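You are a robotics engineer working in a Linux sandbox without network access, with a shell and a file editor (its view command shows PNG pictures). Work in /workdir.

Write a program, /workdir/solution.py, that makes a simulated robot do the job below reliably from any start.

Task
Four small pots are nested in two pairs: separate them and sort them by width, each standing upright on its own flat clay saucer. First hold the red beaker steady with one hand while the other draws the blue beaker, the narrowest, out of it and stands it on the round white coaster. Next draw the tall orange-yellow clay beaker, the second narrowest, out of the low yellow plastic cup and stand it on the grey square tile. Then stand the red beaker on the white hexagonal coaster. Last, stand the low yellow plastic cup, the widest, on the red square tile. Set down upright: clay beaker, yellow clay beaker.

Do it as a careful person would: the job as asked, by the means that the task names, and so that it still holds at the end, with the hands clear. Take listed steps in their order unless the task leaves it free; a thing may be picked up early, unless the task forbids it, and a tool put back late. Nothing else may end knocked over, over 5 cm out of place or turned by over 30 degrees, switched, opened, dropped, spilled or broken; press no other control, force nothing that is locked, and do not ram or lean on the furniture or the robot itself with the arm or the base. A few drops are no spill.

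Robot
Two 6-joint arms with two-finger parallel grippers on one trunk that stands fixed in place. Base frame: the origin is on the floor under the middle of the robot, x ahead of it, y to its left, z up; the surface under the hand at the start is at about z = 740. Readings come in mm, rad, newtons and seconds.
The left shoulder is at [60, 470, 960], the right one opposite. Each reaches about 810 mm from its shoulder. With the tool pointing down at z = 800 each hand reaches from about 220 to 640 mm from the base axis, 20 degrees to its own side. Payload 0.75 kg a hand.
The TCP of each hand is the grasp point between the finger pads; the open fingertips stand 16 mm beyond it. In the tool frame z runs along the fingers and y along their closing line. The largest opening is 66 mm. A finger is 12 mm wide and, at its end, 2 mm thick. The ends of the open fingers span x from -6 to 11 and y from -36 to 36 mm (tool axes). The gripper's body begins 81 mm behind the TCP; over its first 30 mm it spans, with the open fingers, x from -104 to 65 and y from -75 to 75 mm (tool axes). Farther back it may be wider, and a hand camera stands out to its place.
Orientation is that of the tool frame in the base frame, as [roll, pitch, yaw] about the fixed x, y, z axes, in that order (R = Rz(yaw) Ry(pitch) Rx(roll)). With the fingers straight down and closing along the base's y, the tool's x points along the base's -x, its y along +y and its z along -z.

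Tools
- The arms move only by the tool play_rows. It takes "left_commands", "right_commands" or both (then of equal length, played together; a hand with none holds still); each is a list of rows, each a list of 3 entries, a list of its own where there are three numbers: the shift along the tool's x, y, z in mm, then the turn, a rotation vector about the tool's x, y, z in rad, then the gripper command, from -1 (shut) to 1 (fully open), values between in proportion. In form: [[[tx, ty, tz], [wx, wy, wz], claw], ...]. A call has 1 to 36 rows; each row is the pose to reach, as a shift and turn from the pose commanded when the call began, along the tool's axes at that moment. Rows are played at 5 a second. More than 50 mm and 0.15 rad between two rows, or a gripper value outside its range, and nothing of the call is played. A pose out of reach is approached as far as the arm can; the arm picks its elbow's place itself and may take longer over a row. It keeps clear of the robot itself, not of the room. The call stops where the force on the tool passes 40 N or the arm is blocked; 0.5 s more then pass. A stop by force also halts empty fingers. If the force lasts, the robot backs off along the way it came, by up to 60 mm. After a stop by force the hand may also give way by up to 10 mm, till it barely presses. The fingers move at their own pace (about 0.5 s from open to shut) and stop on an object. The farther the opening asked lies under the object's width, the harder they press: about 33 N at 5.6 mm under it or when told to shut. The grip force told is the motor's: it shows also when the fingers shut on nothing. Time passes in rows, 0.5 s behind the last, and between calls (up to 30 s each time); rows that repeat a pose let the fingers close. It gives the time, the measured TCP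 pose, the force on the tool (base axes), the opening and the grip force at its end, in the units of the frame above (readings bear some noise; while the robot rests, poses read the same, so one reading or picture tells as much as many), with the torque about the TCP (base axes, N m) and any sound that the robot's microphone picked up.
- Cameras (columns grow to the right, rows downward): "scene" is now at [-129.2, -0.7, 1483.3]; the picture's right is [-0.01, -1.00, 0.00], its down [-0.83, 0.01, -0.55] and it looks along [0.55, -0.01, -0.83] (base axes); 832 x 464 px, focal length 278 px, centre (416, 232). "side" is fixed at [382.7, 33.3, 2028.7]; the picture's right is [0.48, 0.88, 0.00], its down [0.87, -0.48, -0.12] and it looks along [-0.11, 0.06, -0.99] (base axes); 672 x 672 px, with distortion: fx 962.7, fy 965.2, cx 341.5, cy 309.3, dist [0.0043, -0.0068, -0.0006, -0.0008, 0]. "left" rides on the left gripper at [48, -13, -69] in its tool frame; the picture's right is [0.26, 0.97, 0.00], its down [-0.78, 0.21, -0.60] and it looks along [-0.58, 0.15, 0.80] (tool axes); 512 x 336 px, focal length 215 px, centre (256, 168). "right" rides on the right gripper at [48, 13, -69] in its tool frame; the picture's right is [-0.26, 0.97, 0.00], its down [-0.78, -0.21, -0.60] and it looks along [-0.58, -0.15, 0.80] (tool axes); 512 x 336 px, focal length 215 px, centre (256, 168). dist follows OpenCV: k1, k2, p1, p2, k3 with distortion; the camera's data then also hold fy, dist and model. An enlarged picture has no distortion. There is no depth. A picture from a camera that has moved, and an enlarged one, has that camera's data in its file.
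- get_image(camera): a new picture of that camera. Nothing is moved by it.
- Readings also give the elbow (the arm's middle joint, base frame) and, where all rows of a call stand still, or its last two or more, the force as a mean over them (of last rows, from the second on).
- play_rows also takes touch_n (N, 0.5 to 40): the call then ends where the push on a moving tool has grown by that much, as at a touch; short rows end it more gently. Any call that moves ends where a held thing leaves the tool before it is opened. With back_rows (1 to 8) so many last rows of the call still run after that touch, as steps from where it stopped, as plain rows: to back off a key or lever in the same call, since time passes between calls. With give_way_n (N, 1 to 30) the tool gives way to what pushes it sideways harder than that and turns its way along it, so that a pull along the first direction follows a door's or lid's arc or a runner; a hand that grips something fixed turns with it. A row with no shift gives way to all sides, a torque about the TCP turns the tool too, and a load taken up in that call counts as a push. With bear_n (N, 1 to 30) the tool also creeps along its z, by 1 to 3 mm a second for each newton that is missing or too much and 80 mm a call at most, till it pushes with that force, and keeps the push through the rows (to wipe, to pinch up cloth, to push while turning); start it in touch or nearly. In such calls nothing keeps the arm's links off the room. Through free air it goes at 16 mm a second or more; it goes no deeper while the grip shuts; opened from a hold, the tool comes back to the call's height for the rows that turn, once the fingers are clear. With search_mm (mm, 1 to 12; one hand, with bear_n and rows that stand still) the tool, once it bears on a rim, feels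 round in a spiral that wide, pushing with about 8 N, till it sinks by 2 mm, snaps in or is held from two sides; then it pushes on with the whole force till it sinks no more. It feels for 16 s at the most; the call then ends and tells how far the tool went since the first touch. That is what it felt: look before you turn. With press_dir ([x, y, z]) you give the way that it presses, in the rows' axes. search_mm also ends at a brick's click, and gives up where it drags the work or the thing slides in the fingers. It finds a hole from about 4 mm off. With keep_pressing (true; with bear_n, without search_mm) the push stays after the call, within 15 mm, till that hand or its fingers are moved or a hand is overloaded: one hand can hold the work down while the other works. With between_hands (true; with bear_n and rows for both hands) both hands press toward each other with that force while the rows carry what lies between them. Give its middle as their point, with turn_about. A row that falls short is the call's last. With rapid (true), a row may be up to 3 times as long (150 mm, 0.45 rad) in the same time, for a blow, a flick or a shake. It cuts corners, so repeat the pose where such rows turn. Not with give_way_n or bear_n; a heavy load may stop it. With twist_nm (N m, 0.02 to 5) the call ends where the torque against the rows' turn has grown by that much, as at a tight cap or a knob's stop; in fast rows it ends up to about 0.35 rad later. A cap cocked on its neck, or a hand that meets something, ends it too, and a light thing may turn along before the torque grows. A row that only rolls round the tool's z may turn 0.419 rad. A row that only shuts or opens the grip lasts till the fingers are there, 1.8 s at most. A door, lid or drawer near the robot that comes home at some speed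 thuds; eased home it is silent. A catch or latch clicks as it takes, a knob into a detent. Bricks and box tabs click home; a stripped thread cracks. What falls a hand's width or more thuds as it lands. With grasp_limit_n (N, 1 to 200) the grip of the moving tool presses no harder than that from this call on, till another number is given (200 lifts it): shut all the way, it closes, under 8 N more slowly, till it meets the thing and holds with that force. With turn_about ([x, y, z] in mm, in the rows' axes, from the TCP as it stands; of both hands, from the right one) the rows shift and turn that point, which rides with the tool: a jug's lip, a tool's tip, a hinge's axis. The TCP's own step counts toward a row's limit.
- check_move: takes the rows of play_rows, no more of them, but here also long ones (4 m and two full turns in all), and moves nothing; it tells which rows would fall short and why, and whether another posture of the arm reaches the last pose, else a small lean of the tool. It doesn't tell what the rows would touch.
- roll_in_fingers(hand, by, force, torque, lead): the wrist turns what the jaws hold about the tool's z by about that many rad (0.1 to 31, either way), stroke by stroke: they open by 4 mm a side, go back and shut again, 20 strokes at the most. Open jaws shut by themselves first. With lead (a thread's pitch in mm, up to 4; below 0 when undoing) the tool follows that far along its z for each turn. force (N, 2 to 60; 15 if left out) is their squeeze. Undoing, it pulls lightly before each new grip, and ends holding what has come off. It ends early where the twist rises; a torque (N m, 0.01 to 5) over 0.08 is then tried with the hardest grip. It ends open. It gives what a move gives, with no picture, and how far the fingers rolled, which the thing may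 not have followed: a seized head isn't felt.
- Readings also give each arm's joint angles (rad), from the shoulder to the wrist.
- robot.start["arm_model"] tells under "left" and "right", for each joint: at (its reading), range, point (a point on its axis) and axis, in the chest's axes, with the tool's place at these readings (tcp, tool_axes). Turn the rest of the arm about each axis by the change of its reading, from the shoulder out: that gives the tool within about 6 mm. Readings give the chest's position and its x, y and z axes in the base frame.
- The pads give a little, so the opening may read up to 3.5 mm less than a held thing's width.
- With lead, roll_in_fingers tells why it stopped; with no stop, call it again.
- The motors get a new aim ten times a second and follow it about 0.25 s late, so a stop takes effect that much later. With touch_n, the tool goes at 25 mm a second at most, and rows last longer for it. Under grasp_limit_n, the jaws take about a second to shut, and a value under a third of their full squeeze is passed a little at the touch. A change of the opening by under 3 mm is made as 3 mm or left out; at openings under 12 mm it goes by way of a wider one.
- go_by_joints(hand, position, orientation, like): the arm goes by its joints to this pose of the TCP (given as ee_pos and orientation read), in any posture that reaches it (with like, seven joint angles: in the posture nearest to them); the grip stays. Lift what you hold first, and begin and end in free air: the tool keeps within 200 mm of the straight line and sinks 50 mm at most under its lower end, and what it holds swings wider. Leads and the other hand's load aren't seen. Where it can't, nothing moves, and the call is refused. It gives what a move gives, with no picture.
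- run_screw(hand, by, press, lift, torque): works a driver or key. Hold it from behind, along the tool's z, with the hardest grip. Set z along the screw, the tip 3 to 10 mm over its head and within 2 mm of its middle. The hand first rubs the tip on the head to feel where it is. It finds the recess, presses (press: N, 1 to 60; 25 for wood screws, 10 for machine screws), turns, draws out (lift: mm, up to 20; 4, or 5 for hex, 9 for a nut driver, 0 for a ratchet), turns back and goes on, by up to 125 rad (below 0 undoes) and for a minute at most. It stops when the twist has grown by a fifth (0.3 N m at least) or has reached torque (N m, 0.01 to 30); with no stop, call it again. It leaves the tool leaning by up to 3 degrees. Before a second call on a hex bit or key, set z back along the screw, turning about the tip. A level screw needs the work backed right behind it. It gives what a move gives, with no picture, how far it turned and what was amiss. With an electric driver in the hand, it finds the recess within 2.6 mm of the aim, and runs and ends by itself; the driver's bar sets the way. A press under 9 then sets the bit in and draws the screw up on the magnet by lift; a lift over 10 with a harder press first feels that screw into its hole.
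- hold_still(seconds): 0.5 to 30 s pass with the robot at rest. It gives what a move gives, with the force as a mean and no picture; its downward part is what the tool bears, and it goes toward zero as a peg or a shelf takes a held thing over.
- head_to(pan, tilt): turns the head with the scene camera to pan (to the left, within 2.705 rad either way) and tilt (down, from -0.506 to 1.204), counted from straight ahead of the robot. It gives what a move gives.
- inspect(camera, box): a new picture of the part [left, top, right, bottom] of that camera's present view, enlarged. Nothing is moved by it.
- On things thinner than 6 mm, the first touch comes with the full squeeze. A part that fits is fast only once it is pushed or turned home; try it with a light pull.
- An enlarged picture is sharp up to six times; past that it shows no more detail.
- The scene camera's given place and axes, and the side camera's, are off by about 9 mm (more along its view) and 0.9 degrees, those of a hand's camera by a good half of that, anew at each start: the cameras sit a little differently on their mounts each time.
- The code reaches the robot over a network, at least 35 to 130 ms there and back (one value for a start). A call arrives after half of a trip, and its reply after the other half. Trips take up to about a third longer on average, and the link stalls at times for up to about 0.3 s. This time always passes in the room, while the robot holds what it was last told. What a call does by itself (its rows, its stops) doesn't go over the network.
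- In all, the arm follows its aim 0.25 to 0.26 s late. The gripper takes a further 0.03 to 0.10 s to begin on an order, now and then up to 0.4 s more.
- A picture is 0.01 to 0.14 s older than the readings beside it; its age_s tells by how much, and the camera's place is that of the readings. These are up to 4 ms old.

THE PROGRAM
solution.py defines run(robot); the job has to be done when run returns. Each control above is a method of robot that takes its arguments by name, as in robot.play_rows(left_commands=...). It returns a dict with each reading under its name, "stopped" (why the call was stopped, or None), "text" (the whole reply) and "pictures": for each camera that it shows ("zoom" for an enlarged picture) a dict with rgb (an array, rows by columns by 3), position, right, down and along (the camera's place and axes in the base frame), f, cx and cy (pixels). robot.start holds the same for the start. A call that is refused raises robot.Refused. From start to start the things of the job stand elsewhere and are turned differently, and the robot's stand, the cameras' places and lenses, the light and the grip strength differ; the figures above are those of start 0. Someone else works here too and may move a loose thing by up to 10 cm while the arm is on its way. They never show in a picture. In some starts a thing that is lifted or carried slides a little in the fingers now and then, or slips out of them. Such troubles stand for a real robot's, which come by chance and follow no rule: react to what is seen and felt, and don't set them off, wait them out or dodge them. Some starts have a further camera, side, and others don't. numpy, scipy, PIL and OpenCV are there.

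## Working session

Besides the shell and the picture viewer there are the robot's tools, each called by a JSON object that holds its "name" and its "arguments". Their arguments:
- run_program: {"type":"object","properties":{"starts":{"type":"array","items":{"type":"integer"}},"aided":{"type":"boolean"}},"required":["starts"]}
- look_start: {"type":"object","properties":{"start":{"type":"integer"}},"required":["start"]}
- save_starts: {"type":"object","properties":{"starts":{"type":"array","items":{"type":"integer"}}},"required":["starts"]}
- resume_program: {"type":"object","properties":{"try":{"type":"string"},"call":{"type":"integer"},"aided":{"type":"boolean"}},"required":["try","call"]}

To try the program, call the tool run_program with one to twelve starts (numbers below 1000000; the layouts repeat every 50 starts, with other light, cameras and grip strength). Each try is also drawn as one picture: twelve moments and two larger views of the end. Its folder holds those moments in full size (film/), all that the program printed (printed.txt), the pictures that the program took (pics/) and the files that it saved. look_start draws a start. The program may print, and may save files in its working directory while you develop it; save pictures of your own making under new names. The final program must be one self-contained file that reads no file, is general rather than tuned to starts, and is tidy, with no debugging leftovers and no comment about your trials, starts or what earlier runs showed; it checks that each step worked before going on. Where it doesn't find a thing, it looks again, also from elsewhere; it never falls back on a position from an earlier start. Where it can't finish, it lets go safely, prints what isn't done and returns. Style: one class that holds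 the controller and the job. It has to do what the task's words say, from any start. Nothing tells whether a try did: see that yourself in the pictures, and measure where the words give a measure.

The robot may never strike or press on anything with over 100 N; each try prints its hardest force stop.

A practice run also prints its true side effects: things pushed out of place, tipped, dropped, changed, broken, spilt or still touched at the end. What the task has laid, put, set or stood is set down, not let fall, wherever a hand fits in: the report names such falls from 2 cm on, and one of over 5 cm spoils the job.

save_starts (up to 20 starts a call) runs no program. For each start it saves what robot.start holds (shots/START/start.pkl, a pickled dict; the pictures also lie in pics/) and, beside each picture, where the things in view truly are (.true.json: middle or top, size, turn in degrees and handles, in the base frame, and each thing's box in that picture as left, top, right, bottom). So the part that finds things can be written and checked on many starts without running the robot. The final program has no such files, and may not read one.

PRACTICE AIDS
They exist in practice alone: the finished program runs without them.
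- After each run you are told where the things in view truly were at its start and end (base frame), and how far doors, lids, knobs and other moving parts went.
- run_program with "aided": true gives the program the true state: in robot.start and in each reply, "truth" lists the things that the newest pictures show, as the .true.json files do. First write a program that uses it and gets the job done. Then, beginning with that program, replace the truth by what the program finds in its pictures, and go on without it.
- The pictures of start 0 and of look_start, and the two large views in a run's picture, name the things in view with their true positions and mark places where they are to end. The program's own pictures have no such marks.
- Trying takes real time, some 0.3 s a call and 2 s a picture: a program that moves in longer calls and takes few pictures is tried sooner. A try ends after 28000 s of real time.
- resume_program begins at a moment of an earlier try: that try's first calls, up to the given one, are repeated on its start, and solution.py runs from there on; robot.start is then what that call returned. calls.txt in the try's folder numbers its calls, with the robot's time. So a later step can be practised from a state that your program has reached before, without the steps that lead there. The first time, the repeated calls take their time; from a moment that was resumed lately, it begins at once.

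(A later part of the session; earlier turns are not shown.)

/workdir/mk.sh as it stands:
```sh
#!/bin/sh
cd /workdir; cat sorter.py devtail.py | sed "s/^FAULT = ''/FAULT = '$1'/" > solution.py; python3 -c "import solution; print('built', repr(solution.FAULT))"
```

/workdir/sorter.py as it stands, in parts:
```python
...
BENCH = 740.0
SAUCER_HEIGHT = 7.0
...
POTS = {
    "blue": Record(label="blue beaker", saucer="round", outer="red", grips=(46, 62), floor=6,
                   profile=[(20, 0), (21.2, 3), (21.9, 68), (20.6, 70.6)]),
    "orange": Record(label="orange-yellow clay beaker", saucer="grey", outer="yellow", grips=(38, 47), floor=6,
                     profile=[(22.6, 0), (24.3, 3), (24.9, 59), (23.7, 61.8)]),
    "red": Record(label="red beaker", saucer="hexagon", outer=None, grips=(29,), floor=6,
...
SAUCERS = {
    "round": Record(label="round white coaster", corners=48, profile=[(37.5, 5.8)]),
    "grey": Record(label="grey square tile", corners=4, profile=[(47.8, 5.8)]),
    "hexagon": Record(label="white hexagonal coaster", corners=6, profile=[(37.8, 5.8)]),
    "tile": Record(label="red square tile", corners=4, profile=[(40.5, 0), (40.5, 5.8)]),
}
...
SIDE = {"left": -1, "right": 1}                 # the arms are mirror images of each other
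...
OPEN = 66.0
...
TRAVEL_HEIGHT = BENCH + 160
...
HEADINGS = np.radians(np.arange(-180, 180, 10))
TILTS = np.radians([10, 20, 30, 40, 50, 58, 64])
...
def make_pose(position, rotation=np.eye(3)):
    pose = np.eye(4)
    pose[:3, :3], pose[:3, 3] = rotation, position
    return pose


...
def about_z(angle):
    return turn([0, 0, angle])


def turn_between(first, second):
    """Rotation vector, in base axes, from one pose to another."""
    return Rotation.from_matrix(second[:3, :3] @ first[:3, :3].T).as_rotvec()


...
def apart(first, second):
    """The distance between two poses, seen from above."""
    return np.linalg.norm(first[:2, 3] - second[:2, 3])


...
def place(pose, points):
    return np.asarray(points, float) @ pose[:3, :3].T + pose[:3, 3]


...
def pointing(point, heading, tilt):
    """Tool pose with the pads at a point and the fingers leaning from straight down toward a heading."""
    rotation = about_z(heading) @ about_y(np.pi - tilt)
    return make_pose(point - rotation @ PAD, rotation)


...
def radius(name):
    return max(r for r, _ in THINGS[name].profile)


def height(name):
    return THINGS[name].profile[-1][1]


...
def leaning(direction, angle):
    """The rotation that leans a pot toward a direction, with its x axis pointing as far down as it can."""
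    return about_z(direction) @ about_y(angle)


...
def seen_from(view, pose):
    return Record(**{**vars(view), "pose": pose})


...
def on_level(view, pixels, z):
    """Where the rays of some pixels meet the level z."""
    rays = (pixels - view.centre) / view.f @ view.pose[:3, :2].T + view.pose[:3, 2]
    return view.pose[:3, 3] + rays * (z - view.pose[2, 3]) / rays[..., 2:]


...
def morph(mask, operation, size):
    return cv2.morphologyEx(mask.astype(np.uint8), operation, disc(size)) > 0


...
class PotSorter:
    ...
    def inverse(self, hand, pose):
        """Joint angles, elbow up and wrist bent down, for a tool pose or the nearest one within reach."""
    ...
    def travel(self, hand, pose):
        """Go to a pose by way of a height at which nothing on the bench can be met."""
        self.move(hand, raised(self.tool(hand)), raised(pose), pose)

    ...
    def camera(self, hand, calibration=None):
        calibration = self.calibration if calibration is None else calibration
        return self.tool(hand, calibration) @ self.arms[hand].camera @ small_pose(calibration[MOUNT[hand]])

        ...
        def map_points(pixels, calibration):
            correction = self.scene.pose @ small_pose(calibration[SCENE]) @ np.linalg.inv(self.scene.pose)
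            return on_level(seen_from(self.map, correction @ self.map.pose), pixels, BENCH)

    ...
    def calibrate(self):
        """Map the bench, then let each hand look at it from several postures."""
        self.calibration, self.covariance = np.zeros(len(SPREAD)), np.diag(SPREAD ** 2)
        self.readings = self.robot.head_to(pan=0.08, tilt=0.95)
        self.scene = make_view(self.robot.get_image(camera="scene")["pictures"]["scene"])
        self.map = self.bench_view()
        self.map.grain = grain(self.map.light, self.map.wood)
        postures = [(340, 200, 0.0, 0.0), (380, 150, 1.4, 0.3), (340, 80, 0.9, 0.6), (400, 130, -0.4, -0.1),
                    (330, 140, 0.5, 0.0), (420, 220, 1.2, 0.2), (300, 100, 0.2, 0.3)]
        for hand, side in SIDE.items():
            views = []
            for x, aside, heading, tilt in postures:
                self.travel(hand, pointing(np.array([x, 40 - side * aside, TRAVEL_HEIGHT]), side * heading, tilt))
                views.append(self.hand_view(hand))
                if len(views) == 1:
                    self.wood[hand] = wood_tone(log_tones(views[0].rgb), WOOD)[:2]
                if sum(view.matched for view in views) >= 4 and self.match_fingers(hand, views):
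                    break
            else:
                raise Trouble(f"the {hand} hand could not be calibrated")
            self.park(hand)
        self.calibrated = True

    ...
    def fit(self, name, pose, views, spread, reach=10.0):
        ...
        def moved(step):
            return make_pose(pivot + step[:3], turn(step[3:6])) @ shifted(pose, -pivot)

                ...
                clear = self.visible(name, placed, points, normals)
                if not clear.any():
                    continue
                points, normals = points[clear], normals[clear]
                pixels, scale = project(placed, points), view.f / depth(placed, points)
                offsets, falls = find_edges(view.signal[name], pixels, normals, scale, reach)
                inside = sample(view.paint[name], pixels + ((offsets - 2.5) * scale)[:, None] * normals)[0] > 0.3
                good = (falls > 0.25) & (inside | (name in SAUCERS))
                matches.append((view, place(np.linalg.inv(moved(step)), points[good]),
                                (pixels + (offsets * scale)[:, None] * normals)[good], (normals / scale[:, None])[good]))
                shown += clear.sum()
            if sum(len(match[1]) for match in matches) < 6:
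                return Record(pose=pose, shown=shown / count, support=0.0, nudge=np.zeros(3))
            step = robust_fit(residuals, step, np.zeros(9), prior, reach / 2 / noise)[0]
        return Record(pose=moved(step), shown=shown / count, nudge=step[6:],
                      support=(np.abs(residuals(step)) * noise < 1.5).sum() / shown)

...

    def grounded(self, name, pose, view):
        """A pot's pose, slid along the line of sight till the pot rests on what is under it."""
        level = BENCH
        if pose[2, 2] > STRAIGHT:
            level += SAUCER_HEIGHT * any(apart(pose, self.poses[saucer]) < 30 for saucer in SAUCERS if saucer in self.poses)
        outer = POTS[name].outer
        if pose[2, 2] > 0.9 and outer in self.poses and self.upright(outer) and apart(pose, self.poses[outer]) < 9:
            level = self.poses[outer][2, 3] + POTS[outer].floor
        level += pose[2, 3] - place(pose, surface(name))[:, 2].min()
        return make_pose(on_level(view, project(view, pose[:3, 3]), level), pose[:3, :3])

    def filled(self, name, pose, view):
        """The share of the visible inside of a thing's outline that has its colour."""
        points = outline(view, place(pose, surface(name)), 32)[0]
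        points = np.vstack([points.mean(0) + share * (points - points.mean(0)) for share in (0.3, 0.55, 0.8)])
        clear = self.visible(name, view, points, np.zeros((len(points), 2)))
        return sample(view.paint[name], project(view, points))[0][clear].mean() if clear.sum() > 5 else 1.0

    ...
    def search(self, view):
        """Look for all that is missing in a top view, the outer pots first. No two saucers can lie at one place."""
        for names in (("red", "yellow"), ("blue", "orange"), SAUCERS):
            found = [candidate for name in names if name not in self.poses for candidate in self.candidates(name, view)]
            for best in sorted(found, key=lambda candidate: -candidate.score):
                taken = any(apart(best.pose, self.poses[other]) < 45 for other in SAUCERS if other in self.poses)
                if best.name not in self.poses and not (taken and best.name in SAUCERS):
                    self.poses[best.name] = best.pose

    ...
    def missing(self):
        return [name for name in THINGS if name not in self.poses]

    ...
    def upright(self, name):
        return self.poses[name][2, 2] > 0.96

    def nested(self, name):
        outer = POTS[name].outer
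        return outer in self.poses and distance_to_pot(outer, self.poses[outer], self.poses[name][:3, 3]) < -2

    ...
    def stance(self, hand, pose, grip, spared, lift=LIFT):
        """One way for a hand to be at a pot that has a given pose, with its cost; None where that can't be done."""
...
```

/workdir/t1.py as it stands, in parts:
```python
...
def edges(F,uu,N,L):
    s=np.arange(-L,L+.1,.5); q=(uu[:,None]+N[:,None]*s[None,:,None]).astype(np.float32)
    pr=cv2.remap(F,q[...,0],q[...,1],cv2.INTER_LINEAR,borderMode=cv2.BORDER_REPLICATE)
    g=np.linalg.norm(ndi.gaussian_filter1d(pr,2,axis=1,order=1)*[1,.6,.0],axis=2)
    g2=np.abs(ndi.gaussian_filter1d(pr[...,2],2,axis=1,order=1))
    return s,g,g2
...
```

```bash
cd /workdir && sed -n 900,1325p sorter.py
```

```text
        evidence, axis = 0.0, pose[:3, 2]
        for view, sign in product(views, (1, -1)):
            end = middle(name, pose) + sign * axis * height(name) / 2
            toward = unit(view.pose[:3, 3] - end)
            nearer, facing = unit(toward - axis * (axis @ toward)), sign * axis @ toward
            if facing > 0.35:
                contrast = np.nan_to_num(shade((-0.6, -0.7, -0.8)) - shade((0.3, 0.45, 0.6)) - 0.08)
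                evidence += sign * facing * np.clip(contrast, -0.3, 0.3)
        return evidence

    def locate(self, name, views):
        """Find afresh how a pot stands or lies about where it was, from a hand's view and the scene camera's."""
        best, top_score = None, 0.6
        pixel = project(views[1], middle(name, self.poses[name]))
        for leans, weight in LEANS:
            for pose in self.attitudes(name, pixel, views[1], leans) if top_score < weight else []:
                result = self.fit_resting(name, pose, views)
                if result.shown > 0.3 and weight * result.support > top_score:
                    best, top_score = result, weight * result.support
        if best is None:
            self.lose(name)
        self.adopt(name, best, views)
        hollowness = self.hollowness(name, best.pose, views) if best.pose[2, 2] < 0.5 else 1.0
        if abs(hollowness) < 0.03:
            raise Trouble(f"neither end of the {POTS[name].label} shows clearly")
        if hollowness < 0:
            self.poses[name] = best.pose @ make_pose(height(name) * UP, turn([np.pi, 0, 0]))
            self.track(name, views)

    def examine(self, name):
        """Take a close look at a pot, along its axis if it lies, so that one of its ends shows."""
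        pose, looks = self.poses[name], []
        for hand, heading in product(SIDE, HEADINGS):
            ahead = about_z(heading)[:, 0]
            tool = pointing(middle(name, pose) * [1, 1, 0] - 110 * ahead + (BENCH + 115) * UP, heading, 0.0)
            cost = (max(self.strain(hand, tool), self.strain(hand, raised(tool))) + risk(self.gaps(body(tool), []))
                    + self.hiding(tool, pose[:3, 3]) + 10 * np.cross(ahead, pose[:3, 2])[2] ** 2)
            looks.append(Record(hand=hand, tool=tool, cost=cost))
        best = min(looks, key=lambda look: look.cost)
        if best.cost == np.inf:
            raise Trouble(f"the {POTS[name].label} is out of reach")
        self.travel(best.hand, best.tool)
        self.locate(name, self.look(best.hand, name))
        self.park(best.hand)

    def upright(self, name):
        return self.poses[name][2, 2] > 0.96

    def nested(self, name):
        outer = POTS[name].outer
        return outer in self.poses and distance_to_pot(outer, self.poses[outer], self.poses[name][:3, 3]) < -2

    def unsorted(self):
        return [name for name in POTS if not self.is_sorted(name)]

    def is_sorted(self, name):
        saucer = POTS[name].saucer
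        return (name in self.placed and {name, saucer} <= self.poses.keys() and self.upright(name) and not self.nested(name)
                and apart(self.poses[name], self.poses[saucer]) < 7)

    # ------------------------------------------------------------ planning

    def strain(self, hand, tool):
        """How awkward a pose is for an arm; infinite where it is out of reach."""
        arm = self.arms[hand]
        q = self.inverse(hand, tool) - self.bias(hand)
        stretch = np.linalg.norm(tool[:3, 3] - tool[:3, 2] * arm.hand - arm.shoulder) / (arm.upper + arm.forearm)
        margin = np.minimum(q - arm.limits[:, 0], arm.limits[:, 1] - q).min()
        if stretch > 0.975 or margin < 0.035 or q[4] < 0.22:
            return np.inf
        excess = np.maximum([(stretch - 0.89) / 0.06, (0.15 - margin) / 0.1, (0.55 - q[4]) / 0.25], 0)
        return excess @ excess + 0.3 * q[3] ** 2 + 0.1 * q[5] ** 2

    def gaps(self, balls, spared):
        """The least gaps between some balls and each pot, the robot's stand, the back of the bench and its top."""
        points, sizes = balls[:, :3], balls[:, 3]
        back = max(self.poses[name][0, 3] for name in self.resting()) + 50
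        gaps = [distance_to_pot(name, self.poses[name], points) - sizes
                for name in self.resting() if name in POTS and name not in spared]
        gaps += [np.maximum(points[:, 0] - STAND_FRONT, points[:, 2] - STAND_TOP) - sizes,
                 np.maximum(back - points[:, 0], points[:, 2] - CLUTTER_TOP) - sizes,
                 2.5 * (points[:, 2] - sizes - BENCH - SAUCER_HEIGHT)]
        return np.min(gaps, 1)

    def contents(self, name):
        """The pots that stand in a pot."""
        return [pot for pot in POTS if POTS[pot].outer == name and pot in self.poses and self.nested(pot)]

    def hiding(self, tool, point):
        """How much a gripper is in the way of the scene camera's view of a point."""
        balls, toward = body(tool)[FINGER_BALLS:], self.scene.pose[:3, 3] - point
        aside = np.linalg.norm(np.cross(balls[:, :3] - point, toward), axis=1) / np.linalg.norm(toward)
        return np.clip(1 - (aside - balls[:, 3]).min() / 50, 0, 1.5)

    def parking(self, hand):
        return pointing(np.array([330, -430 * SIDE[hand], BENCH + 250]), 0.3 * SIDE[hand], 0.0)

    def stance(self, hand, pose, grip, spared, lift=LIFT):
        """One way for a hand to be at a pot that has a given pose, with its cost; None where that can't be done."""
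        tool = pose @ np.linalg.inv(grip)
        if self.strain(hand, tool) == np.inf:
            return None
        standoff = tool @ make_pose(-STANDOFF * UP)
        above = raised(standoff)
        route = [tool, standoff, shifted(tool, lift * UP), blend(standoff, above, 0.5), above]
        way_in = self.between(hand, self.parking(hand), above, (0.4, 0.6, 0.8))
        balls = np.concatenate([body(step) for step in route])
        cost = (max(self.strain(hand, step) for step in route + way_in) + risk(self.gaps(balls, spared))
                + self.hiding(tool, pose[:3, 3]))
        if cost == np.inf:
            return None
        return Record(hand=hand, pose=pose, grip=grip, tool=tool, roll=self.inverse(hand, tool)[3], balls=balls, cost=cost)

    def stances(self, hand, name, pose, tilt, spared, lift=LIFT):
        """The ways for a hand to be at a pot, with the fingers leaning by `tilt` from the pot's axis."""
        pads = POTS[name].grips[int(self.nested(name))] * UP
        stances = [self.stance(hand, pose, np.linalg.inv(pointing(pads, heading, tilt)), spared, lift) for heading in HEADINGS]
        return [stance for stance in stances if stance]

    def occupied(self, name, goal, spared):
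        """Whether another pot is in the way of one that is to have a given pose."""
        return any(distance_to_pot(pot, self.poses[pot], middle(name, goal)) < radius(name) + 4
                   for pot in self.resting() if pot in POTS and pot not in spared)

    def plan(self, name, goal):
        """The best way to bring a pot to a goal pose: stances for taking it, for leaving it and for the other hand.

        The other hand holds the red beaker while the blue one is drawn out of it. With no way, the cost is infinite.
        """
        def costs(stances, hold):
            return np.array([stance.cost + (clash(stance.balls, holder) if hold else 0) for stance in stances])

        def swing(take, leave):
            return 0.7 * np.sum(turn_between(take.tool, leave.tool) ** 2) + 3 * (abs(take.roll - leave.roll) > 2.5)

        best, outer, carried = Record(cost=np.inf), POTS[name].outer, [name] + self.contents(name)
        group = carried + [outer] if self.nested(name) else carried
        if self.occupied(name, goal, carried):
            return best
        for hand, other in (SIDE, reversed(SIDE)):
            holds = [None]
            if name == "blue" and self.nested(name):
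                holds = [hold for tilt in TILTS[-4:] for hold in self.stances(other, outer, self.poses[outer], tilt, group, 0)]
            for tilt in TILTS if self.upright(name) else LYING_TILTS:
                takes = self.stances(hand, name, self.poses[name], tilt, group)
                leaves = self.stances(hand, name, goal, tilt, carried) if takes else []
                swings = np.array([[swing(take, leave) for leave in leaves] for take in takes])
                for hold in holds if leaves else []:
                    holder = hold and body(hold.tool, 2 * radius(outer))
                    total = (costs(takes, hold)[:, None] + costs(leaves, hold) + swings
                             + (hold.cost if hold else 0) + 4 * (abs(tilt) - EASY_TILT) ** 2)
                    i, j = np.unravel_index(total.argmin(), total.shape)
                    if total[i, j] < best.cost:
                        best = Record(cost=total[i, j], name=name, take=takes[i], leave=leaves[j], hold=hold)
        return best

    def goal(self, name):
        return make_pose(self.poses[POTS[name].saucer][:3, 3] + SAUCER_HEIGHT * UP)

    def free_spots(self, near):
        """Places on the bare bench with room for a pot and the fingers, the closest to a point first."""
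        bare = morph(self.bench.wood, cv2.MORPH_CLOSE, 15)
        bare = cv2.distanceTransform(bare.astype(np.uint8), cv2.DIST_L2, 3) > 36
        spots = on_level(self.bench, pixel_grid(bare.shape)[::10, ::10][bare[::10, ::10]], BENCH)
        things = np.array([self.poses[name][:3, 3] for name in self.resting()])
        room = np.linalg.norm(spots[:, None, :2] - things[:, :2], axis=2).min(1)
        spots, chosen = spots[(room > 85) & (spots[:, 0] < things[:, 0].max())], []
        for spot in spots[np.argsort(np.linalg.norm(spots - near, axis=1))]:
            if all(np.linalg.norm(spot - other) > 50 for other in chosen):
                chosen.append(spot)
        return chosen[:6]

    def detour(self, name, limit):
        """A plan that brings a pot, or one that is in its way, to a free place so that it can be sorted afterwards.

        Both steps have to cost less than a limit. A pot that lies may also be laid down again, across the bench.
        """
        before, spots = dict(self.poses), self.free_spots(MIDDLE)
        for mover in sorted(POTS, key=lambda pot: apart(before[pot], before[name])):
            goals = [make_pose(spot) for spot in spots if mover == name or self.upright(mover)]
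            if mover == name and not self.upright(name):
                goals += [make_pose(spot + [0, -side * height(name) / 2, radius(name)], leaning(side * np.pi / 2, np.pi / 2))
                          for spot in spots for side in (-1, 1)]
            for goal in goals:
                plan = self.plan(mover, goal)
                if plan.cost < limit:
                    self.poses.update({pot: shifted(goal, UP * POTS[mover].floor) for pot in self.contents(mover)})
                    self.poses[mover] = goal
                    afterwards = self.plan(name, self.goal(name))
                    self.poses.update(before)
                    if afterwards.cost < limit:
                        return plan
        return None

    def best_stance(self, hand, goals):
        """The best stance for leaving the load at the first of some goal poses that allows one."""
        arm, other = self.arms[hand], self.other_gripper(hand)
        for goal in goals:
            if not self.occupied(arm.load, goal, []):
                stances = [self.stance(hand, goal @ make_pose(0, about_z(heading)), arm.grip, []) for heading in HEADINGS]
                costs = [stance.cost + clash(stance.balls, other) if stance else np.inf for stance in stances]
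                if min(costs) < np.inf:
                    return stances[np.argmin(costs)]
        raise Trouble(f"there is no room to put the {POTS[arm.load].label} down")

    def other_gripper(self, hand):
        other = next(other for other in SIDE if other != hand)
        return body(self.tool(other), self.readings[other + "_width"])

    # ------------------------------------------------------------ the job

    def watch(self, view):
        """Make sure that no pot that a view shows well has been moved."""
        for name in POTS.keys() & self.resting():
            result = self.fit_resting(name, self.poses[name], [view], 5.0)
            if result.shown > 0.5 and result.support < 0.25:
                self.lose(name)

    def lose(self, name):
        del self.poses[name]
        raise Trouble(f"the {THINGS[name].label} is no longer where it was")

    def confirm(self, hand, name):
        """Look at a pot again and correct its pose."""
        views = self.look(hand, name)
        for pot in [POTS[name].outer, name] if self.nested(name) else [name]:
            if not self.track(pot, views):
                self.lose(pot)
        self.watch(views[1])

    def grasp(self, name, stance):
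        """Bring the open fingers round a pot, looking again at every stage, and shut them."""
        def target(stage):
            return spun(self.poses[name], stance.pose) @ stage

        hand, tool = stance.hand, np.linalg.inv(stance.grip)
        standoff = tool @ make_pose(-STANDOFF * UP)
        entry = shifted(tool, -24 * unit(tool[:3, 2] * [1, 1, 0]))
        self.travel(hand, raised(target(standoff)))
        self.confirm(hand, name)
        for stage in (standoff, entry, tool):
            self.move(hand, target(stage), speed=60)
            self.settle(hand, target(stage))
            self.confirm(hand, name)
            self.settle(hand, target(stage))
        self.set_fingers(hand, 0)
        self.check_grip(hand, name)

    def holds(self, hand, name):
        return abs(self.readings[hand + "_width"] - 2 * radius(name) + 1.5) < 6

    def check_grip(self, hand, name):
        if not self.holds(hand, name):
            raise Trouble(f"the {POTS[name].label} is not in the fingers")

    def measure_load(self, hand, views):
        """Find how a pot sits in the fingers, where it may have slid down or swung round."""
        arm, tool = self.arms[hand], self.tool(hand)
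        self.check_grip(hand, arm.load)
        results, pads = [], place(tool, PAD)
        for drop, swing in product((0, 12, 22), (0, -0.25, 0.25, -0.5, 0.5)):
            pose = make_pose(pads - drop * UP, turn(swing * tool[:3, 1])) @ shifted(tool @ arm.grip, -pads)
            results.append(self.fit(arm.load, pose, views, [4, 4, 5, 0.08, 0.08, 0.08]))
            if results[0].support > 0.75:
                break
        best = max(results, key=lambda result: result.support * min(result.shown, 0.5) + 0.05 * (result is results[0]))
        if best.support > 0.55:
            self.adopt(arm.load, best, views)
            arm.grip = np.linalg.inv(self.tool(hand)) @ best.pose

    def lift(self, hand, name):
        """Raise a grasped pot, out of the one round it if there is one."""
        arm, outer = self.arms[hand], POTS[name].outer if self.nested(name) else None
        rise = height(outer) - POTS[outer].floor + 20 if outer else SAUCER_HEIGHT + CARRY_HEIGHT
        inner = self.contents(name)
        self.placed.discard(name)
        arm.load, arm.grip, arm.rescues = name, np.linalg.inv(self.tool(hand)) @ self.poses[name], 0
        self.measure_load(hand, self.look(hand, name))
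        for pot in inner:
            del self.poses[pot]
        self.move(hand, shifted(self.tool(hand), rise * UP), speed=40)
        views = self.look(hand, name)
        self.measure_load(hand, views)
        self.watch(views[1])

    def placing(self, hand, goal, gap, like):
        """The tool pose, closest to a given one, at which the load is a gap above a goal pose."""
        grip = self.arms[hand].grip
        return shifted(spun(goal, like @ grip), gap * UP) @ np.linalg.inv(grip)

    def is_clear(self, hand, tool):
        """Whether a hand and its load, even if that slides a little, have room at a tool pose."""
        arm = self.arms[hand]
        slide = 0.75 * max(height(arm.load) - place(np.linalg.inv(arm.grip), PAD)[2], 0)
        shell = place(tool @ arm.grip, np.vstack([surface(arm.load)[::4] - drop * UP for drop in (0, slide)]))
        balls = np.r_[body(tool), np.c_[shell, np.zeros(len(shell))]]
        return min(self.gaps(balls, []).min(), ball_gaps(balls, self.other_gripper(hand)).min()) > 11

    def way_out(self, hand, tool):
        """The first corner, if any, on the load's way to a tool pose.

        A pot that fell on the rim of the one it was drawn from would tip and roll, so it leaves that away from the edge.
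        """
        name, start = self.arms[hand].load, self.tool(hand)
        outer = POTS[name].outer
        if outer not in self.poses or apart(self.poses[name], self.poses[outer]) > 15:
            return []
        ahead, aside = tool[:2, 3] - start[:2, 3]
        bearing, distance = np.arctan2(aside, ahead), radius(name) + radius(outer) + 12
        angles = sorted(np.radians(np.arange(-60, 61, 10)), key=lambda a: 3 * max(abs(a), 0.35) + abs(a - bearing))
        corners = [shifted(start, distance * about_z(angle)[:, 0]) for angle in angles]
        return [corner for corner in corners if self.strain(hand, corner) < 6 and self.is_clear(hand, corner)][:1]

    def carry(self, hand, tool):
        """Bring the load to a tool pose, no higher than is needed to clear the other pots and the other hand."""
        def lowest(step):
            poses = [shifted(step, UP * (level - step[2, 3])) for level in np.arange(low, TRAVEL_HEIGHT + 20, 4)]
            return next((pose for pose in poses if self.is_clear(hand, pose)), poses[-1])[2, 3]

        start = self.tool(hand)
        corners, low = [start, *self.way_out(hand, tool), tool], min(start[2, 3], tool[2, 3])
        steps = [start] + [step for pair in zip(corners, corners[1:]) for step in self.route(hand, *pair, 80)]
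        needs = np.array([max(lowest(step), step[2, 3] * (step is start)) for step in steps])
        index = np.arange(len(steps))
        levels = (needs - 10 * np.maximum(np.abs(index[:, None] - index) - 1, 0)).max(1)
        self.move(hand, *[shifted(step, UP * (level - step[2, 3])) for step, level in zip(steps, levels)], tool)

    def set_down(self, stance):
        """Carry the load to a stance and lower it in stages, keeping it over the middle of its saucer if it goes there."""
        hand, name, goal = stance.hand, self.arms[stance.hand].load, stance.pose
        saucer = POTS[name].saucer
        on_saucer = saucer in self.poses and apart(goal, self.poses[saucer]) < 10
        self.carry(hand, self.placing(hand, goal, CARRY_HEIGHT, stance.tool))
        for gap in (9, 4, -2):
            views = self.look(hand, name)
            self.measure_load(hand, views)
            if on_saucer and not self.track(saucer, views):
                self.move(hand, self.placing(hand, goal, CARRY_HEIGHT, self.tool(hand)), speed=40)
                self.lose(saucer)
            goal = self.goal(name) if on_saucer else goal
            tool = self.placing(hand, goal, gap, self.tool(hand))
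            self.move(hand, tool, speed=30)
            if gap > 0:
                self.settle(hand, tool)
        self.check_grip(hand, name)
        self.poses[name] = goal
        self.placed.add(name)
        self.let_go(hand)

    def let_go(self, hand):
        """Open the fingers and raise them clear of the pot."""
        if self.arms[hand].opening < OPEN:
            self.set_fingers(hand, OPEN)
        self.arms[hand].load = None
        if self.tool(hand)[2, 3] < BENCH + 90:
            self.move(hand, shifted(self.tool(hand), 45 * UP), speed=60)

    def advance(self, name):
        """Bring a pot to its saucer or, where that can't be done safely yet, make it possible."""
        plan = self.plan(name, self.goal(name))
        if plan.cost > RISKY:
            plan = self.detour(name, 0.75 * plan.cost) or plan
        if plan.cost == np.inf:
            raise Trouble(f"the {POTS[name].label} or its saucer is out of reach")
        if plan.hold:
            self.grasp(POTS[plan.name].outer, plan.hold)
            self.move(plan.hold.hand, shifted(self.tool(plan.hold.hand), -4 * UP))
        self.grasp(plan.name, plan.take)
        self.lift(plan.take.hand, plan.name)
        self.set_down(plan.leave)

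    def rescue(self, hand):
        """Set a load down after a trouble: on its saucer if it is its turn and that shows, else on a free place."""
        name = self.arms[hand].load
        self.arms[hand].rescues += 1
        self.bench = self.bench_view()
        self.search(self.bench)
        goals = [make_pose(spot) for spot in self.free_spots(self.tool(hand)[:3, 3])]
        if name == self.unsorted()[0] and POTS[name].saucer in self.poses:
            goals.insert(0, self.goal(name))
        self.set_down(self.best_stance(hand, goals))

    def clear_hands(self, giving_up=False):
        """Get both hands empty and out of the way. As a last resort, a load is lowered where it is."""
        for hand in sorted(SIDE, key=lambda hand: -self.tool(hand)[2, 3]):
            arm, tool = self.arms[hand], self.tool(hand)
            if arm.load and not self.holds(hand, arm.load):
                self.poses.pop(arm.load, None)
            elif arm.load and arm.rescues < 2 and not giving_up:
                self.rescue(hand)
            elif arm.load:
                with suppress(Trouble):
                    bottom = place(tool @ arm.grip, surface(arm.load))[:, 2].min()
                    self.move(hand, shifted(tool, UP * (BENCH + 3 - bottom)), speed=30)
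            self.let_go(hand)
            self.park(hand)

    def work(self):
        """Sort the pots in their order, starting afresh from a look at the whole bench after each step and each trouble."""
        troubles = 0
        for _ in range(ROUNDS):
            try:
                self.clear_hands()
                if not self.calibrated:
                    self.calibrate()
                self.survey()
                if not self.unsorted():
                    return
                name = self.unsorted()[0]
                if troubles > 1 or self.poses[name][2, 2] < STRAIGHT:
                    self.examine(name)
                self.advance(name)
                troubles = 0
            except (Trouble, self.robot.Refused) as trouble:
                print(trouble)
                troubles += 1
                if troubles == PATIENCE:
                    break
        with suppress(Trouble, self.robot.Refused):
            self.clear_hands(giving_up=True)
        for name in self.unsorted():
            print(f"Not done: the {POTS[name].label} is not on the {SAUCERS[POTS[name].saucer].label}.")


def run(robot):
    PotSorter(robot).work()
```

```bash
cd /workdir && cp sorter.py sorter_014.py && awk 'length>120{print FILENAME":"FNR": "length": "$0}' sorter.py; python3 - <<'E'
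import ast,re,collections
src=open('sorter.py').read()
t=ast.parse(src)
names=[]
for n in ast.walk(t):
    if isinstance(n,(ast.FunctionDef,ast.ClassDef)): names.append(n.name)
for n in t.body:
    if isinstance(n,ast.Assign):
        for x in ast.walk(n.targets[0]):
            if isinstance(x,ast.Name): names.append(x.id)
    if isinstance(n,(ast.Import,ast.ImportFrom)):
        names+= [a.asname or a.name for a in n.names]
for nm in names:
    if len(re.findall(r'\b'+nm+r'\b',src))<2: print('unused',nm)
for f in ast.walk(t):
    if isinstance(f,ast.FunctionDef):
        st=collections.Counter(); ld=collections.Counter()
        for x in ast.walk(f):
            if isinstance(x,ast.Name): (st if isinstance(x.ctx,ast.Store) else ld)[x.id]+=1
            if isinstance(x,ast.arg): st[x.arg]+=1
        for k in st:
            if not ld[k] and k not in('_','self'): print(f.name,'unused local',k)
E
```

```text
sorter.py:72: 122:     + [[54, -12, -76, 14], [54, 12, -76, 14], [-90, 0, -116, 28], [-50, 0, -125, 25], [0, 0, -150, 38], [0, 0, -200, 45]],
sorter.py:349: 123:             peak = [(a - c) / (2 * (a - 2 * b + c) - 1e-9) for a, b, c in (scores[i, j - 1:j + 2], scores[i - 1:i + 2, j])]
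sorter.py:468: 121:         rows = [[row[:3, 3].tolist(), turn_between(np.eye(4), row).tolist(), 2 * arm.opening / OPEN - 1] for row in rows]
sorter.py:483: 122:         """Poses on the straight line between two. Where the shortest turn would jerk a joint, all turn evenly instead."""
sorter.py:523: 122:         self.readings = self.robot.play_rows(**{hand + "_commands": [[[0, 0, 0], [0, 0, 0], 2 * opening / OPEN - 1]] * 5})
sorter.py:588: 123:             gap = on_level(seen_from(view, self.camera(hand, calibration)), pixels, BENCH) - map_points(found, calibration)
sorter.py:603: 121:                 agree = cv2.estimateAffine2D(patches, found, ransacReprojThreshold=scale + 1, maxIters=3000)[1][:, 0] > 0
sorter.py:725: 121:                                 (pixels + (offsets * scale)[:, None] * normals)[good], (normals / scale[:, None])[good]))
sorter.py:788: 126:             _, _, stats, blobs = cv2.connectedComponentsWithStats(morph(view.paint[name], cv2.MORPH_OPEN, 3).astype(np.uint8))
sorter.py:799: 124:             level += SAUCER_HEIGHT * any(apart(pose, self.poses[saucer]) < 30 for saucer in SAUCERS if saucer in self.poses)
sorter.py:822: 122:                 score = weight * result.support * min(result.shown / 0.6, 1) * self.filled(name, result.pose, view) ** 0.5
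sorter.py:857: 128:             loaded = name in SAUCERS and any(apart(self.poses[name], self.poses[pot]) < 15 for pot in POTS if pot in self.poses)
sorter.py:874: 123:             for x, aside, heading in ((260, 300, 0.0), (330, 200, 1.2), (260, 40, 0.0), (330, 120, 2.0), (340, 200, -0.8)):
sorter.py:876: 122:                     self.travel(hand, pointing(np.array([x, 40 - side * aside, TRAVEL_HEIGHT + 40]), side * heading, 0.0))
sorter.py:891: 121:         """How clearly some views show a mouth, rather than a flat bottom, at the end of a pot that is taken for its top.
sorter.py:957: 124:         return (name in self.placed and {name, saucer} <= self.poses.keys() and self.upright(name) and not self.nested(name)
sorter.py:1011: 123:         return Record(hand=hand, pose=pose, grip=grip, tool=tool, roll=self.inverse(hand, tool)[3], balls=balls, cost=cost)
sorter.py:1016: 127:         stances = [self.stance(hand, pose, np.linalg.inv(pointing(pads, heading, tilt)), spared, lift) for heading in HEADINGS]
sorter.py:1042: 127:                 holds = [hold for tilt in TILTS[-4:] for hold in self.stances(other, outer, self.poses[outer], tilt, group, 0)]
sorter.py:1081: 125:                 goals += [make_pose(spot + [0, -side * height(name) / 2, radius(name)], leaning(side * np.pi / 2, np.pi / 2))
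sorter.py:1099: 122:                 stances = [self.stance(hand, goal @ make_pose(0, about_z(heading)), arm.grip, []) for heading in HEADINGS]
sorter.py:1201: 121:         A pot that fell on the rim of the one it was drawn from would tip and roll, so it leaves that away from the edge.
sorter.py:1228: 123:         """Carry the load to a stance and lower it in stages, keeping it over the middle of its saucer if it goes there."""
sorter.py:1298: 124:         """Sort the pots in their order, starting afresh from a look at the whole bench after each step and each trouble."""
unused run
unused __init__
```

```bash
cd /workdir && cat > edit19.py <<'E'
src=open('sorter.py').read()
def rep(a,b):
    global src
    assert src.count(a)==1,(src.count(a),a)
    src=src.replace(a,b)
rep('''    + [[54, -12, -76, 14], [54, 12, -76, 14], [-90, 0, -116, 28], [-50, 0, -125, 25], [0, 0, -150, 38], [0, 0, -200, 45]],
    float)''','''    + [[54, -12, -76, 14], [54, 12, -76, 14], [-90, 0, -116, 28], [-50, 0, -125, 25]]
    + [[0, 0, -150, 38], [0, 0, -200, 45]], float)''')
rep('''            peak = [(a - c) / (2 * (a - 2 * b + c) - 1e-9) for a, b, c in (scores[i, j - 1:j + 2], scores[i - 1:i + 2, j])]
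''','''            peak = [(a - c) / (2 * (a - 2 * b + c) - 1e-9)
                    for a, b, c in (scores[i, j - 1:j + 2], scores[i - 1:i + 2, j])]
''')
rep('''        rows = [[row[:3, 3].tolist(), turn_between(np.eye(4), row).tolist(), 2 * arm.opening / OPEN - 1] for row in rows]
''','''        claw = 2 * arm.opening / OPEN - 1
        rows = [[row[:3, 3].tolist(), turn_between(np.eye(4), row).tolist(), claw] for row in rows]
''')
rep('''Poses on the straight line between two. Where the shortest turn would jerk a joint, all turn evenly instead.''','''Poses on the straight line between two. Where the shortest turn would jerk a joint, all turn evenly.''')
rep('''        self.readings = self.robot.play_rows(**{hand + "_commands": [[[0, 0, 0], [0, 0, 0], 2 * opening / OPEN - 1]] * 5})
''','''        row = [[0, 0, 0], [0, 0, 0], 2 * opening / OPEN - 1]
        self.readings = self.robot.play_rows(**{hand + "_commands": [row] * 5})
''')
rep('''            gap = on_level(seen_from(view, self.camera(hand, calibration)), pixels, BENCH) - map_points(found, calibration)
            return (gap[:, :2] / noise).ravel()
''','''            seen = on_level(seen_from(view, self.camera(hand, calibration)), pixels, BENCH)
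            return ((seen - map_points(found, calibration))[:, :2] / noise).ravel()
''')
rep('''                agree = cv2.estimateAffine2D(patches, found, ransacReprojThreshold=scale + 1, maxIters=3000)[1][:, 0] > 0
                patches, found = patches[agree], found[agree]
''','''                agree = cv2.estimateAffine2D(patches, found, ransacReprojThreshold=scale + 1, maxIters=3000)[1][:, 0]
                patches, found = patches[agree > 0], found[agree > 0]
''')
rep('''                matches.append((view, place(np.linalg.inv(moved(step)), points[good]),
                                (pixels + (offsets * scale)[:, None] * normals)[good], (normals / scale[:, None])[good]))
''','''                edges, weights = pixels + (offsets * scale)[:, None] * normals, normals / scale[:, None]
                matches.append((view, place(np.linalg.inv(moved(step)), points[good]), edges[good], weights[good]))
''')
rep('''            _, _, stats, blobs = cv2.connectedComponentsWithStats(morph(view.paint[name], cv2.MORPH_OPEN, 3).astype(np.uint8))
''','''            paint = morph(view.paint[name], cv2.MORPH_OPEN, 3)
            _, _, stats, blobs = cv2.connectedComponentsWithStats(paint.astype(np.uint8))
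''')
rep('''            level += SAUCER_HEIGHT * any(apart(pose, self.poses[saucer]) < 30 for saucer in SAUCERS if saucer in self.poses)
''','''            level += SAUCER_HEIGHT * self.near(pose, SAUCERS, 30)
''')
rep('''    def grounded(self, name, pose, view):
''','''    def near(self, pose, names, distance):
        """Whether any of some things is known to be within a distance of a pose."""
        return any(apart(pose, self.poses[name]) < distance for name in names if name in self.poses)

    def grounded(self, name, pose, view):
''')
rep('''                score = weight * result.support * min(result.shown / 0.6, 1) * self.filled(name, result.pose, view) ** 0.5
''','''                score = weight * result.support * min(result.shown / 0.6, 1)
                score *= self.filled(name, result.pose, view) ** 0.5
''')
rep('''                taken = any(apart(best.pose, self.poses[other]) < 45 for other in SAUCERS if other in self.poses)
                if best.name not in self.poses and not (taken and best.name in SAUCERS):
''','''                taken = best.name in SAUCERS and self.near(best.pose, SAUCERS, 45)
                if best.name not in self.poses and not taken:
''')
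rep('''            loaded = name in SAUCERS and any(apart(self.poses[name], self.poses[pot]) < 15 for pot in POTS if pot in self.poses)
''','''            loaded = name in SAUCERS and self.near(self.poses[name], POTS, 15)
''')
rep('''        for hand, side in SIDE.items():
            for x, aside, heading in ((260, 300, 0.0), (330, 200, 1.2), (260, 40, 0.0), (330, 120, 2.0), (340, 200, -0.8)):
                if self.missing():
                    self.travel(hand, pointing(np.array([x, 40 - side * aside, TRAVEL_HEIGHT + 40]), side * heading, 0.0))
''','''        lookouts = [(260, 300, 0.0), (330, 200, 1.2), (260, 40, 0.0), (330, 120, 2.0), (340, 200, -0.8)]
        for hand, side in SIDE.items():
            for x, aside, heading in lookouts:
                if self.missing():
                    point = np.array([x, 40 - side * aside, TRAVEL_HEIGHT + 40])
                    self.travel(hand, pointing(point, side * heading, 0.0))
''')
rep('''How clearly some views show a mouth, rather than a flat bottom, at the end of a pot that is taken for its top.''','''How clearly some views show a mouth, rather than a flat bottom, at the end of a pot taken for its top.''')
rep('''        return (name in self.placed and {name, saucer} <= self.poses.keys() and self.upright(name) and not self.nested(name)
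                and apart(self.poses[name], self.poses[saucer]) < 7)
''','''        return (name in self.placed and {name, saucer} <= self.poses.keys() and self.upright(name)
                and not self.nested(name) and apart(self.poses[name], self.poses[saucer]) < 7)
''')
rep('''        return Record(hand=hand, pose=pose, grip=grip, tool=tool, roll=self.inverse(hand, tool)[3], balls=balls, cost=cost)
''','''        roll = self.inverse(hand, tool)[3]
        return Record(hand=hand, pose=pose, grip=grip, tool=tool, roll=roll, balls=balls, cost=cost)
''')
rep('''        stances = [self.stance(hand, pose, np.linalg.inv(pointing(pads, heading, tilt)), spared, lift) for heading in HEADINGS]
''','''        grips = [np.linalg.inv(pointing(pads, heading, tilt)) for heading in HEADINGS]
        stances = [self.stance(hand, pose, grip, spared, lift) for grip in grips]
''')
rep('''                holds = [hold for tilt in TILTS[-4:] for hold in self.stances(other, outer, self.poses[outer], tilt, group, 0)]
''','''                holds = [hold for tilt in TILTS[-4:]
                         for hold in self.stances(other, outer, self.poses[outer], tilt, group, 0)]
''')
rep('''                goals += [make_pose(spot + [0, -side * height(name) / 2, radius(name)], leaning(side * np.pi / 2, np.pi / 2))
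                          for spot in spots for side in (-1, 1)]
''','''                goals += [make_pose(spot + [0, -side * height(name) / 2, radius(name)],
                                    leaning(side * np.pi / 2, np.pi / 2)) for spot in spots for side in (-1, 1)]
''')
rep('''                stances = [self.stance(hand, goal @ make_pose(0, about_z(heading)), arm.grip, []) for heading in HEADINGS]
''','''                stances = [self.stance(hand, goal @ make_pose(0, about_z(angle)), arm.grip, []) for angle in HEADINGS]
''')
rep('''A pot that fell on the rim of the one it was drawn from would tip and roll, so it leaves that away from the edge.''','''A pot that fell on the rim of the one it was drawn from would tip and roll, so it leaves away from the edge.''')
rep('''Carry the load to a stance and lower it in stages, keeping it over the middle of its saucer if it goes there.''','''Carry the load to a stance and lower it in stages, over the middle of its saucer if it goes there.''')
rep('''Sort the pots in their order, starting afresh from a look at the whole bench after each step and each trouble.''','''Sort the pots in their order, with a fresh look at the whole bench after each step and each trouble.''')
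open('sorter.py','w').write(src)
E
python3 edit19.py && awk 'length>120{print FILENAME":"FNR": "length": "$0}' sorter.py; python3 -c "import sorter"; grep -n "near\b" sorter.py | head -30; diff <(cat sorter_014.py) sorter.py | wc -l
```

```text
295:    near = (np.abs(tones[..., :2] - colour) < [0.11, 0.2]).all(-1) & (tones[..., 2] > 4.1)
296:    return np.median(tones[near], 0) if near.sum() > 500 else np.array([*colour, 4.8])
562:        (near, right), (far, left) = AREA
563:        spots = product(near + (far - near) * np.array([0.26, 0.66]), right + (left - right) * np.array([0.27, 0.73]))
799:    def near(self, pose, names, distance):
807:            level += SAUCER_HEIGHT * self.near(pose, SAUCERS, 30)
845:                taken = best.name in SAUCERS and self.near(best.pose, SAUCERS, 45)
866:            loaded = name in SAUCERS and self.near(self.poses[name], POTS, 15)
895:        near = self.hand_view(hand)
899:        return [near, self.read_scene(self.zoom(middle(name, self.poses[name]), 1650))]
1073:    def free_spots(self, near):
1081:        for spot in spots[np.argsort(np.linalg.norm(spots - near, axis=1))]:
130
```

```bash
cd /workdir && ./mk.sh
```

```text
built ''
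```

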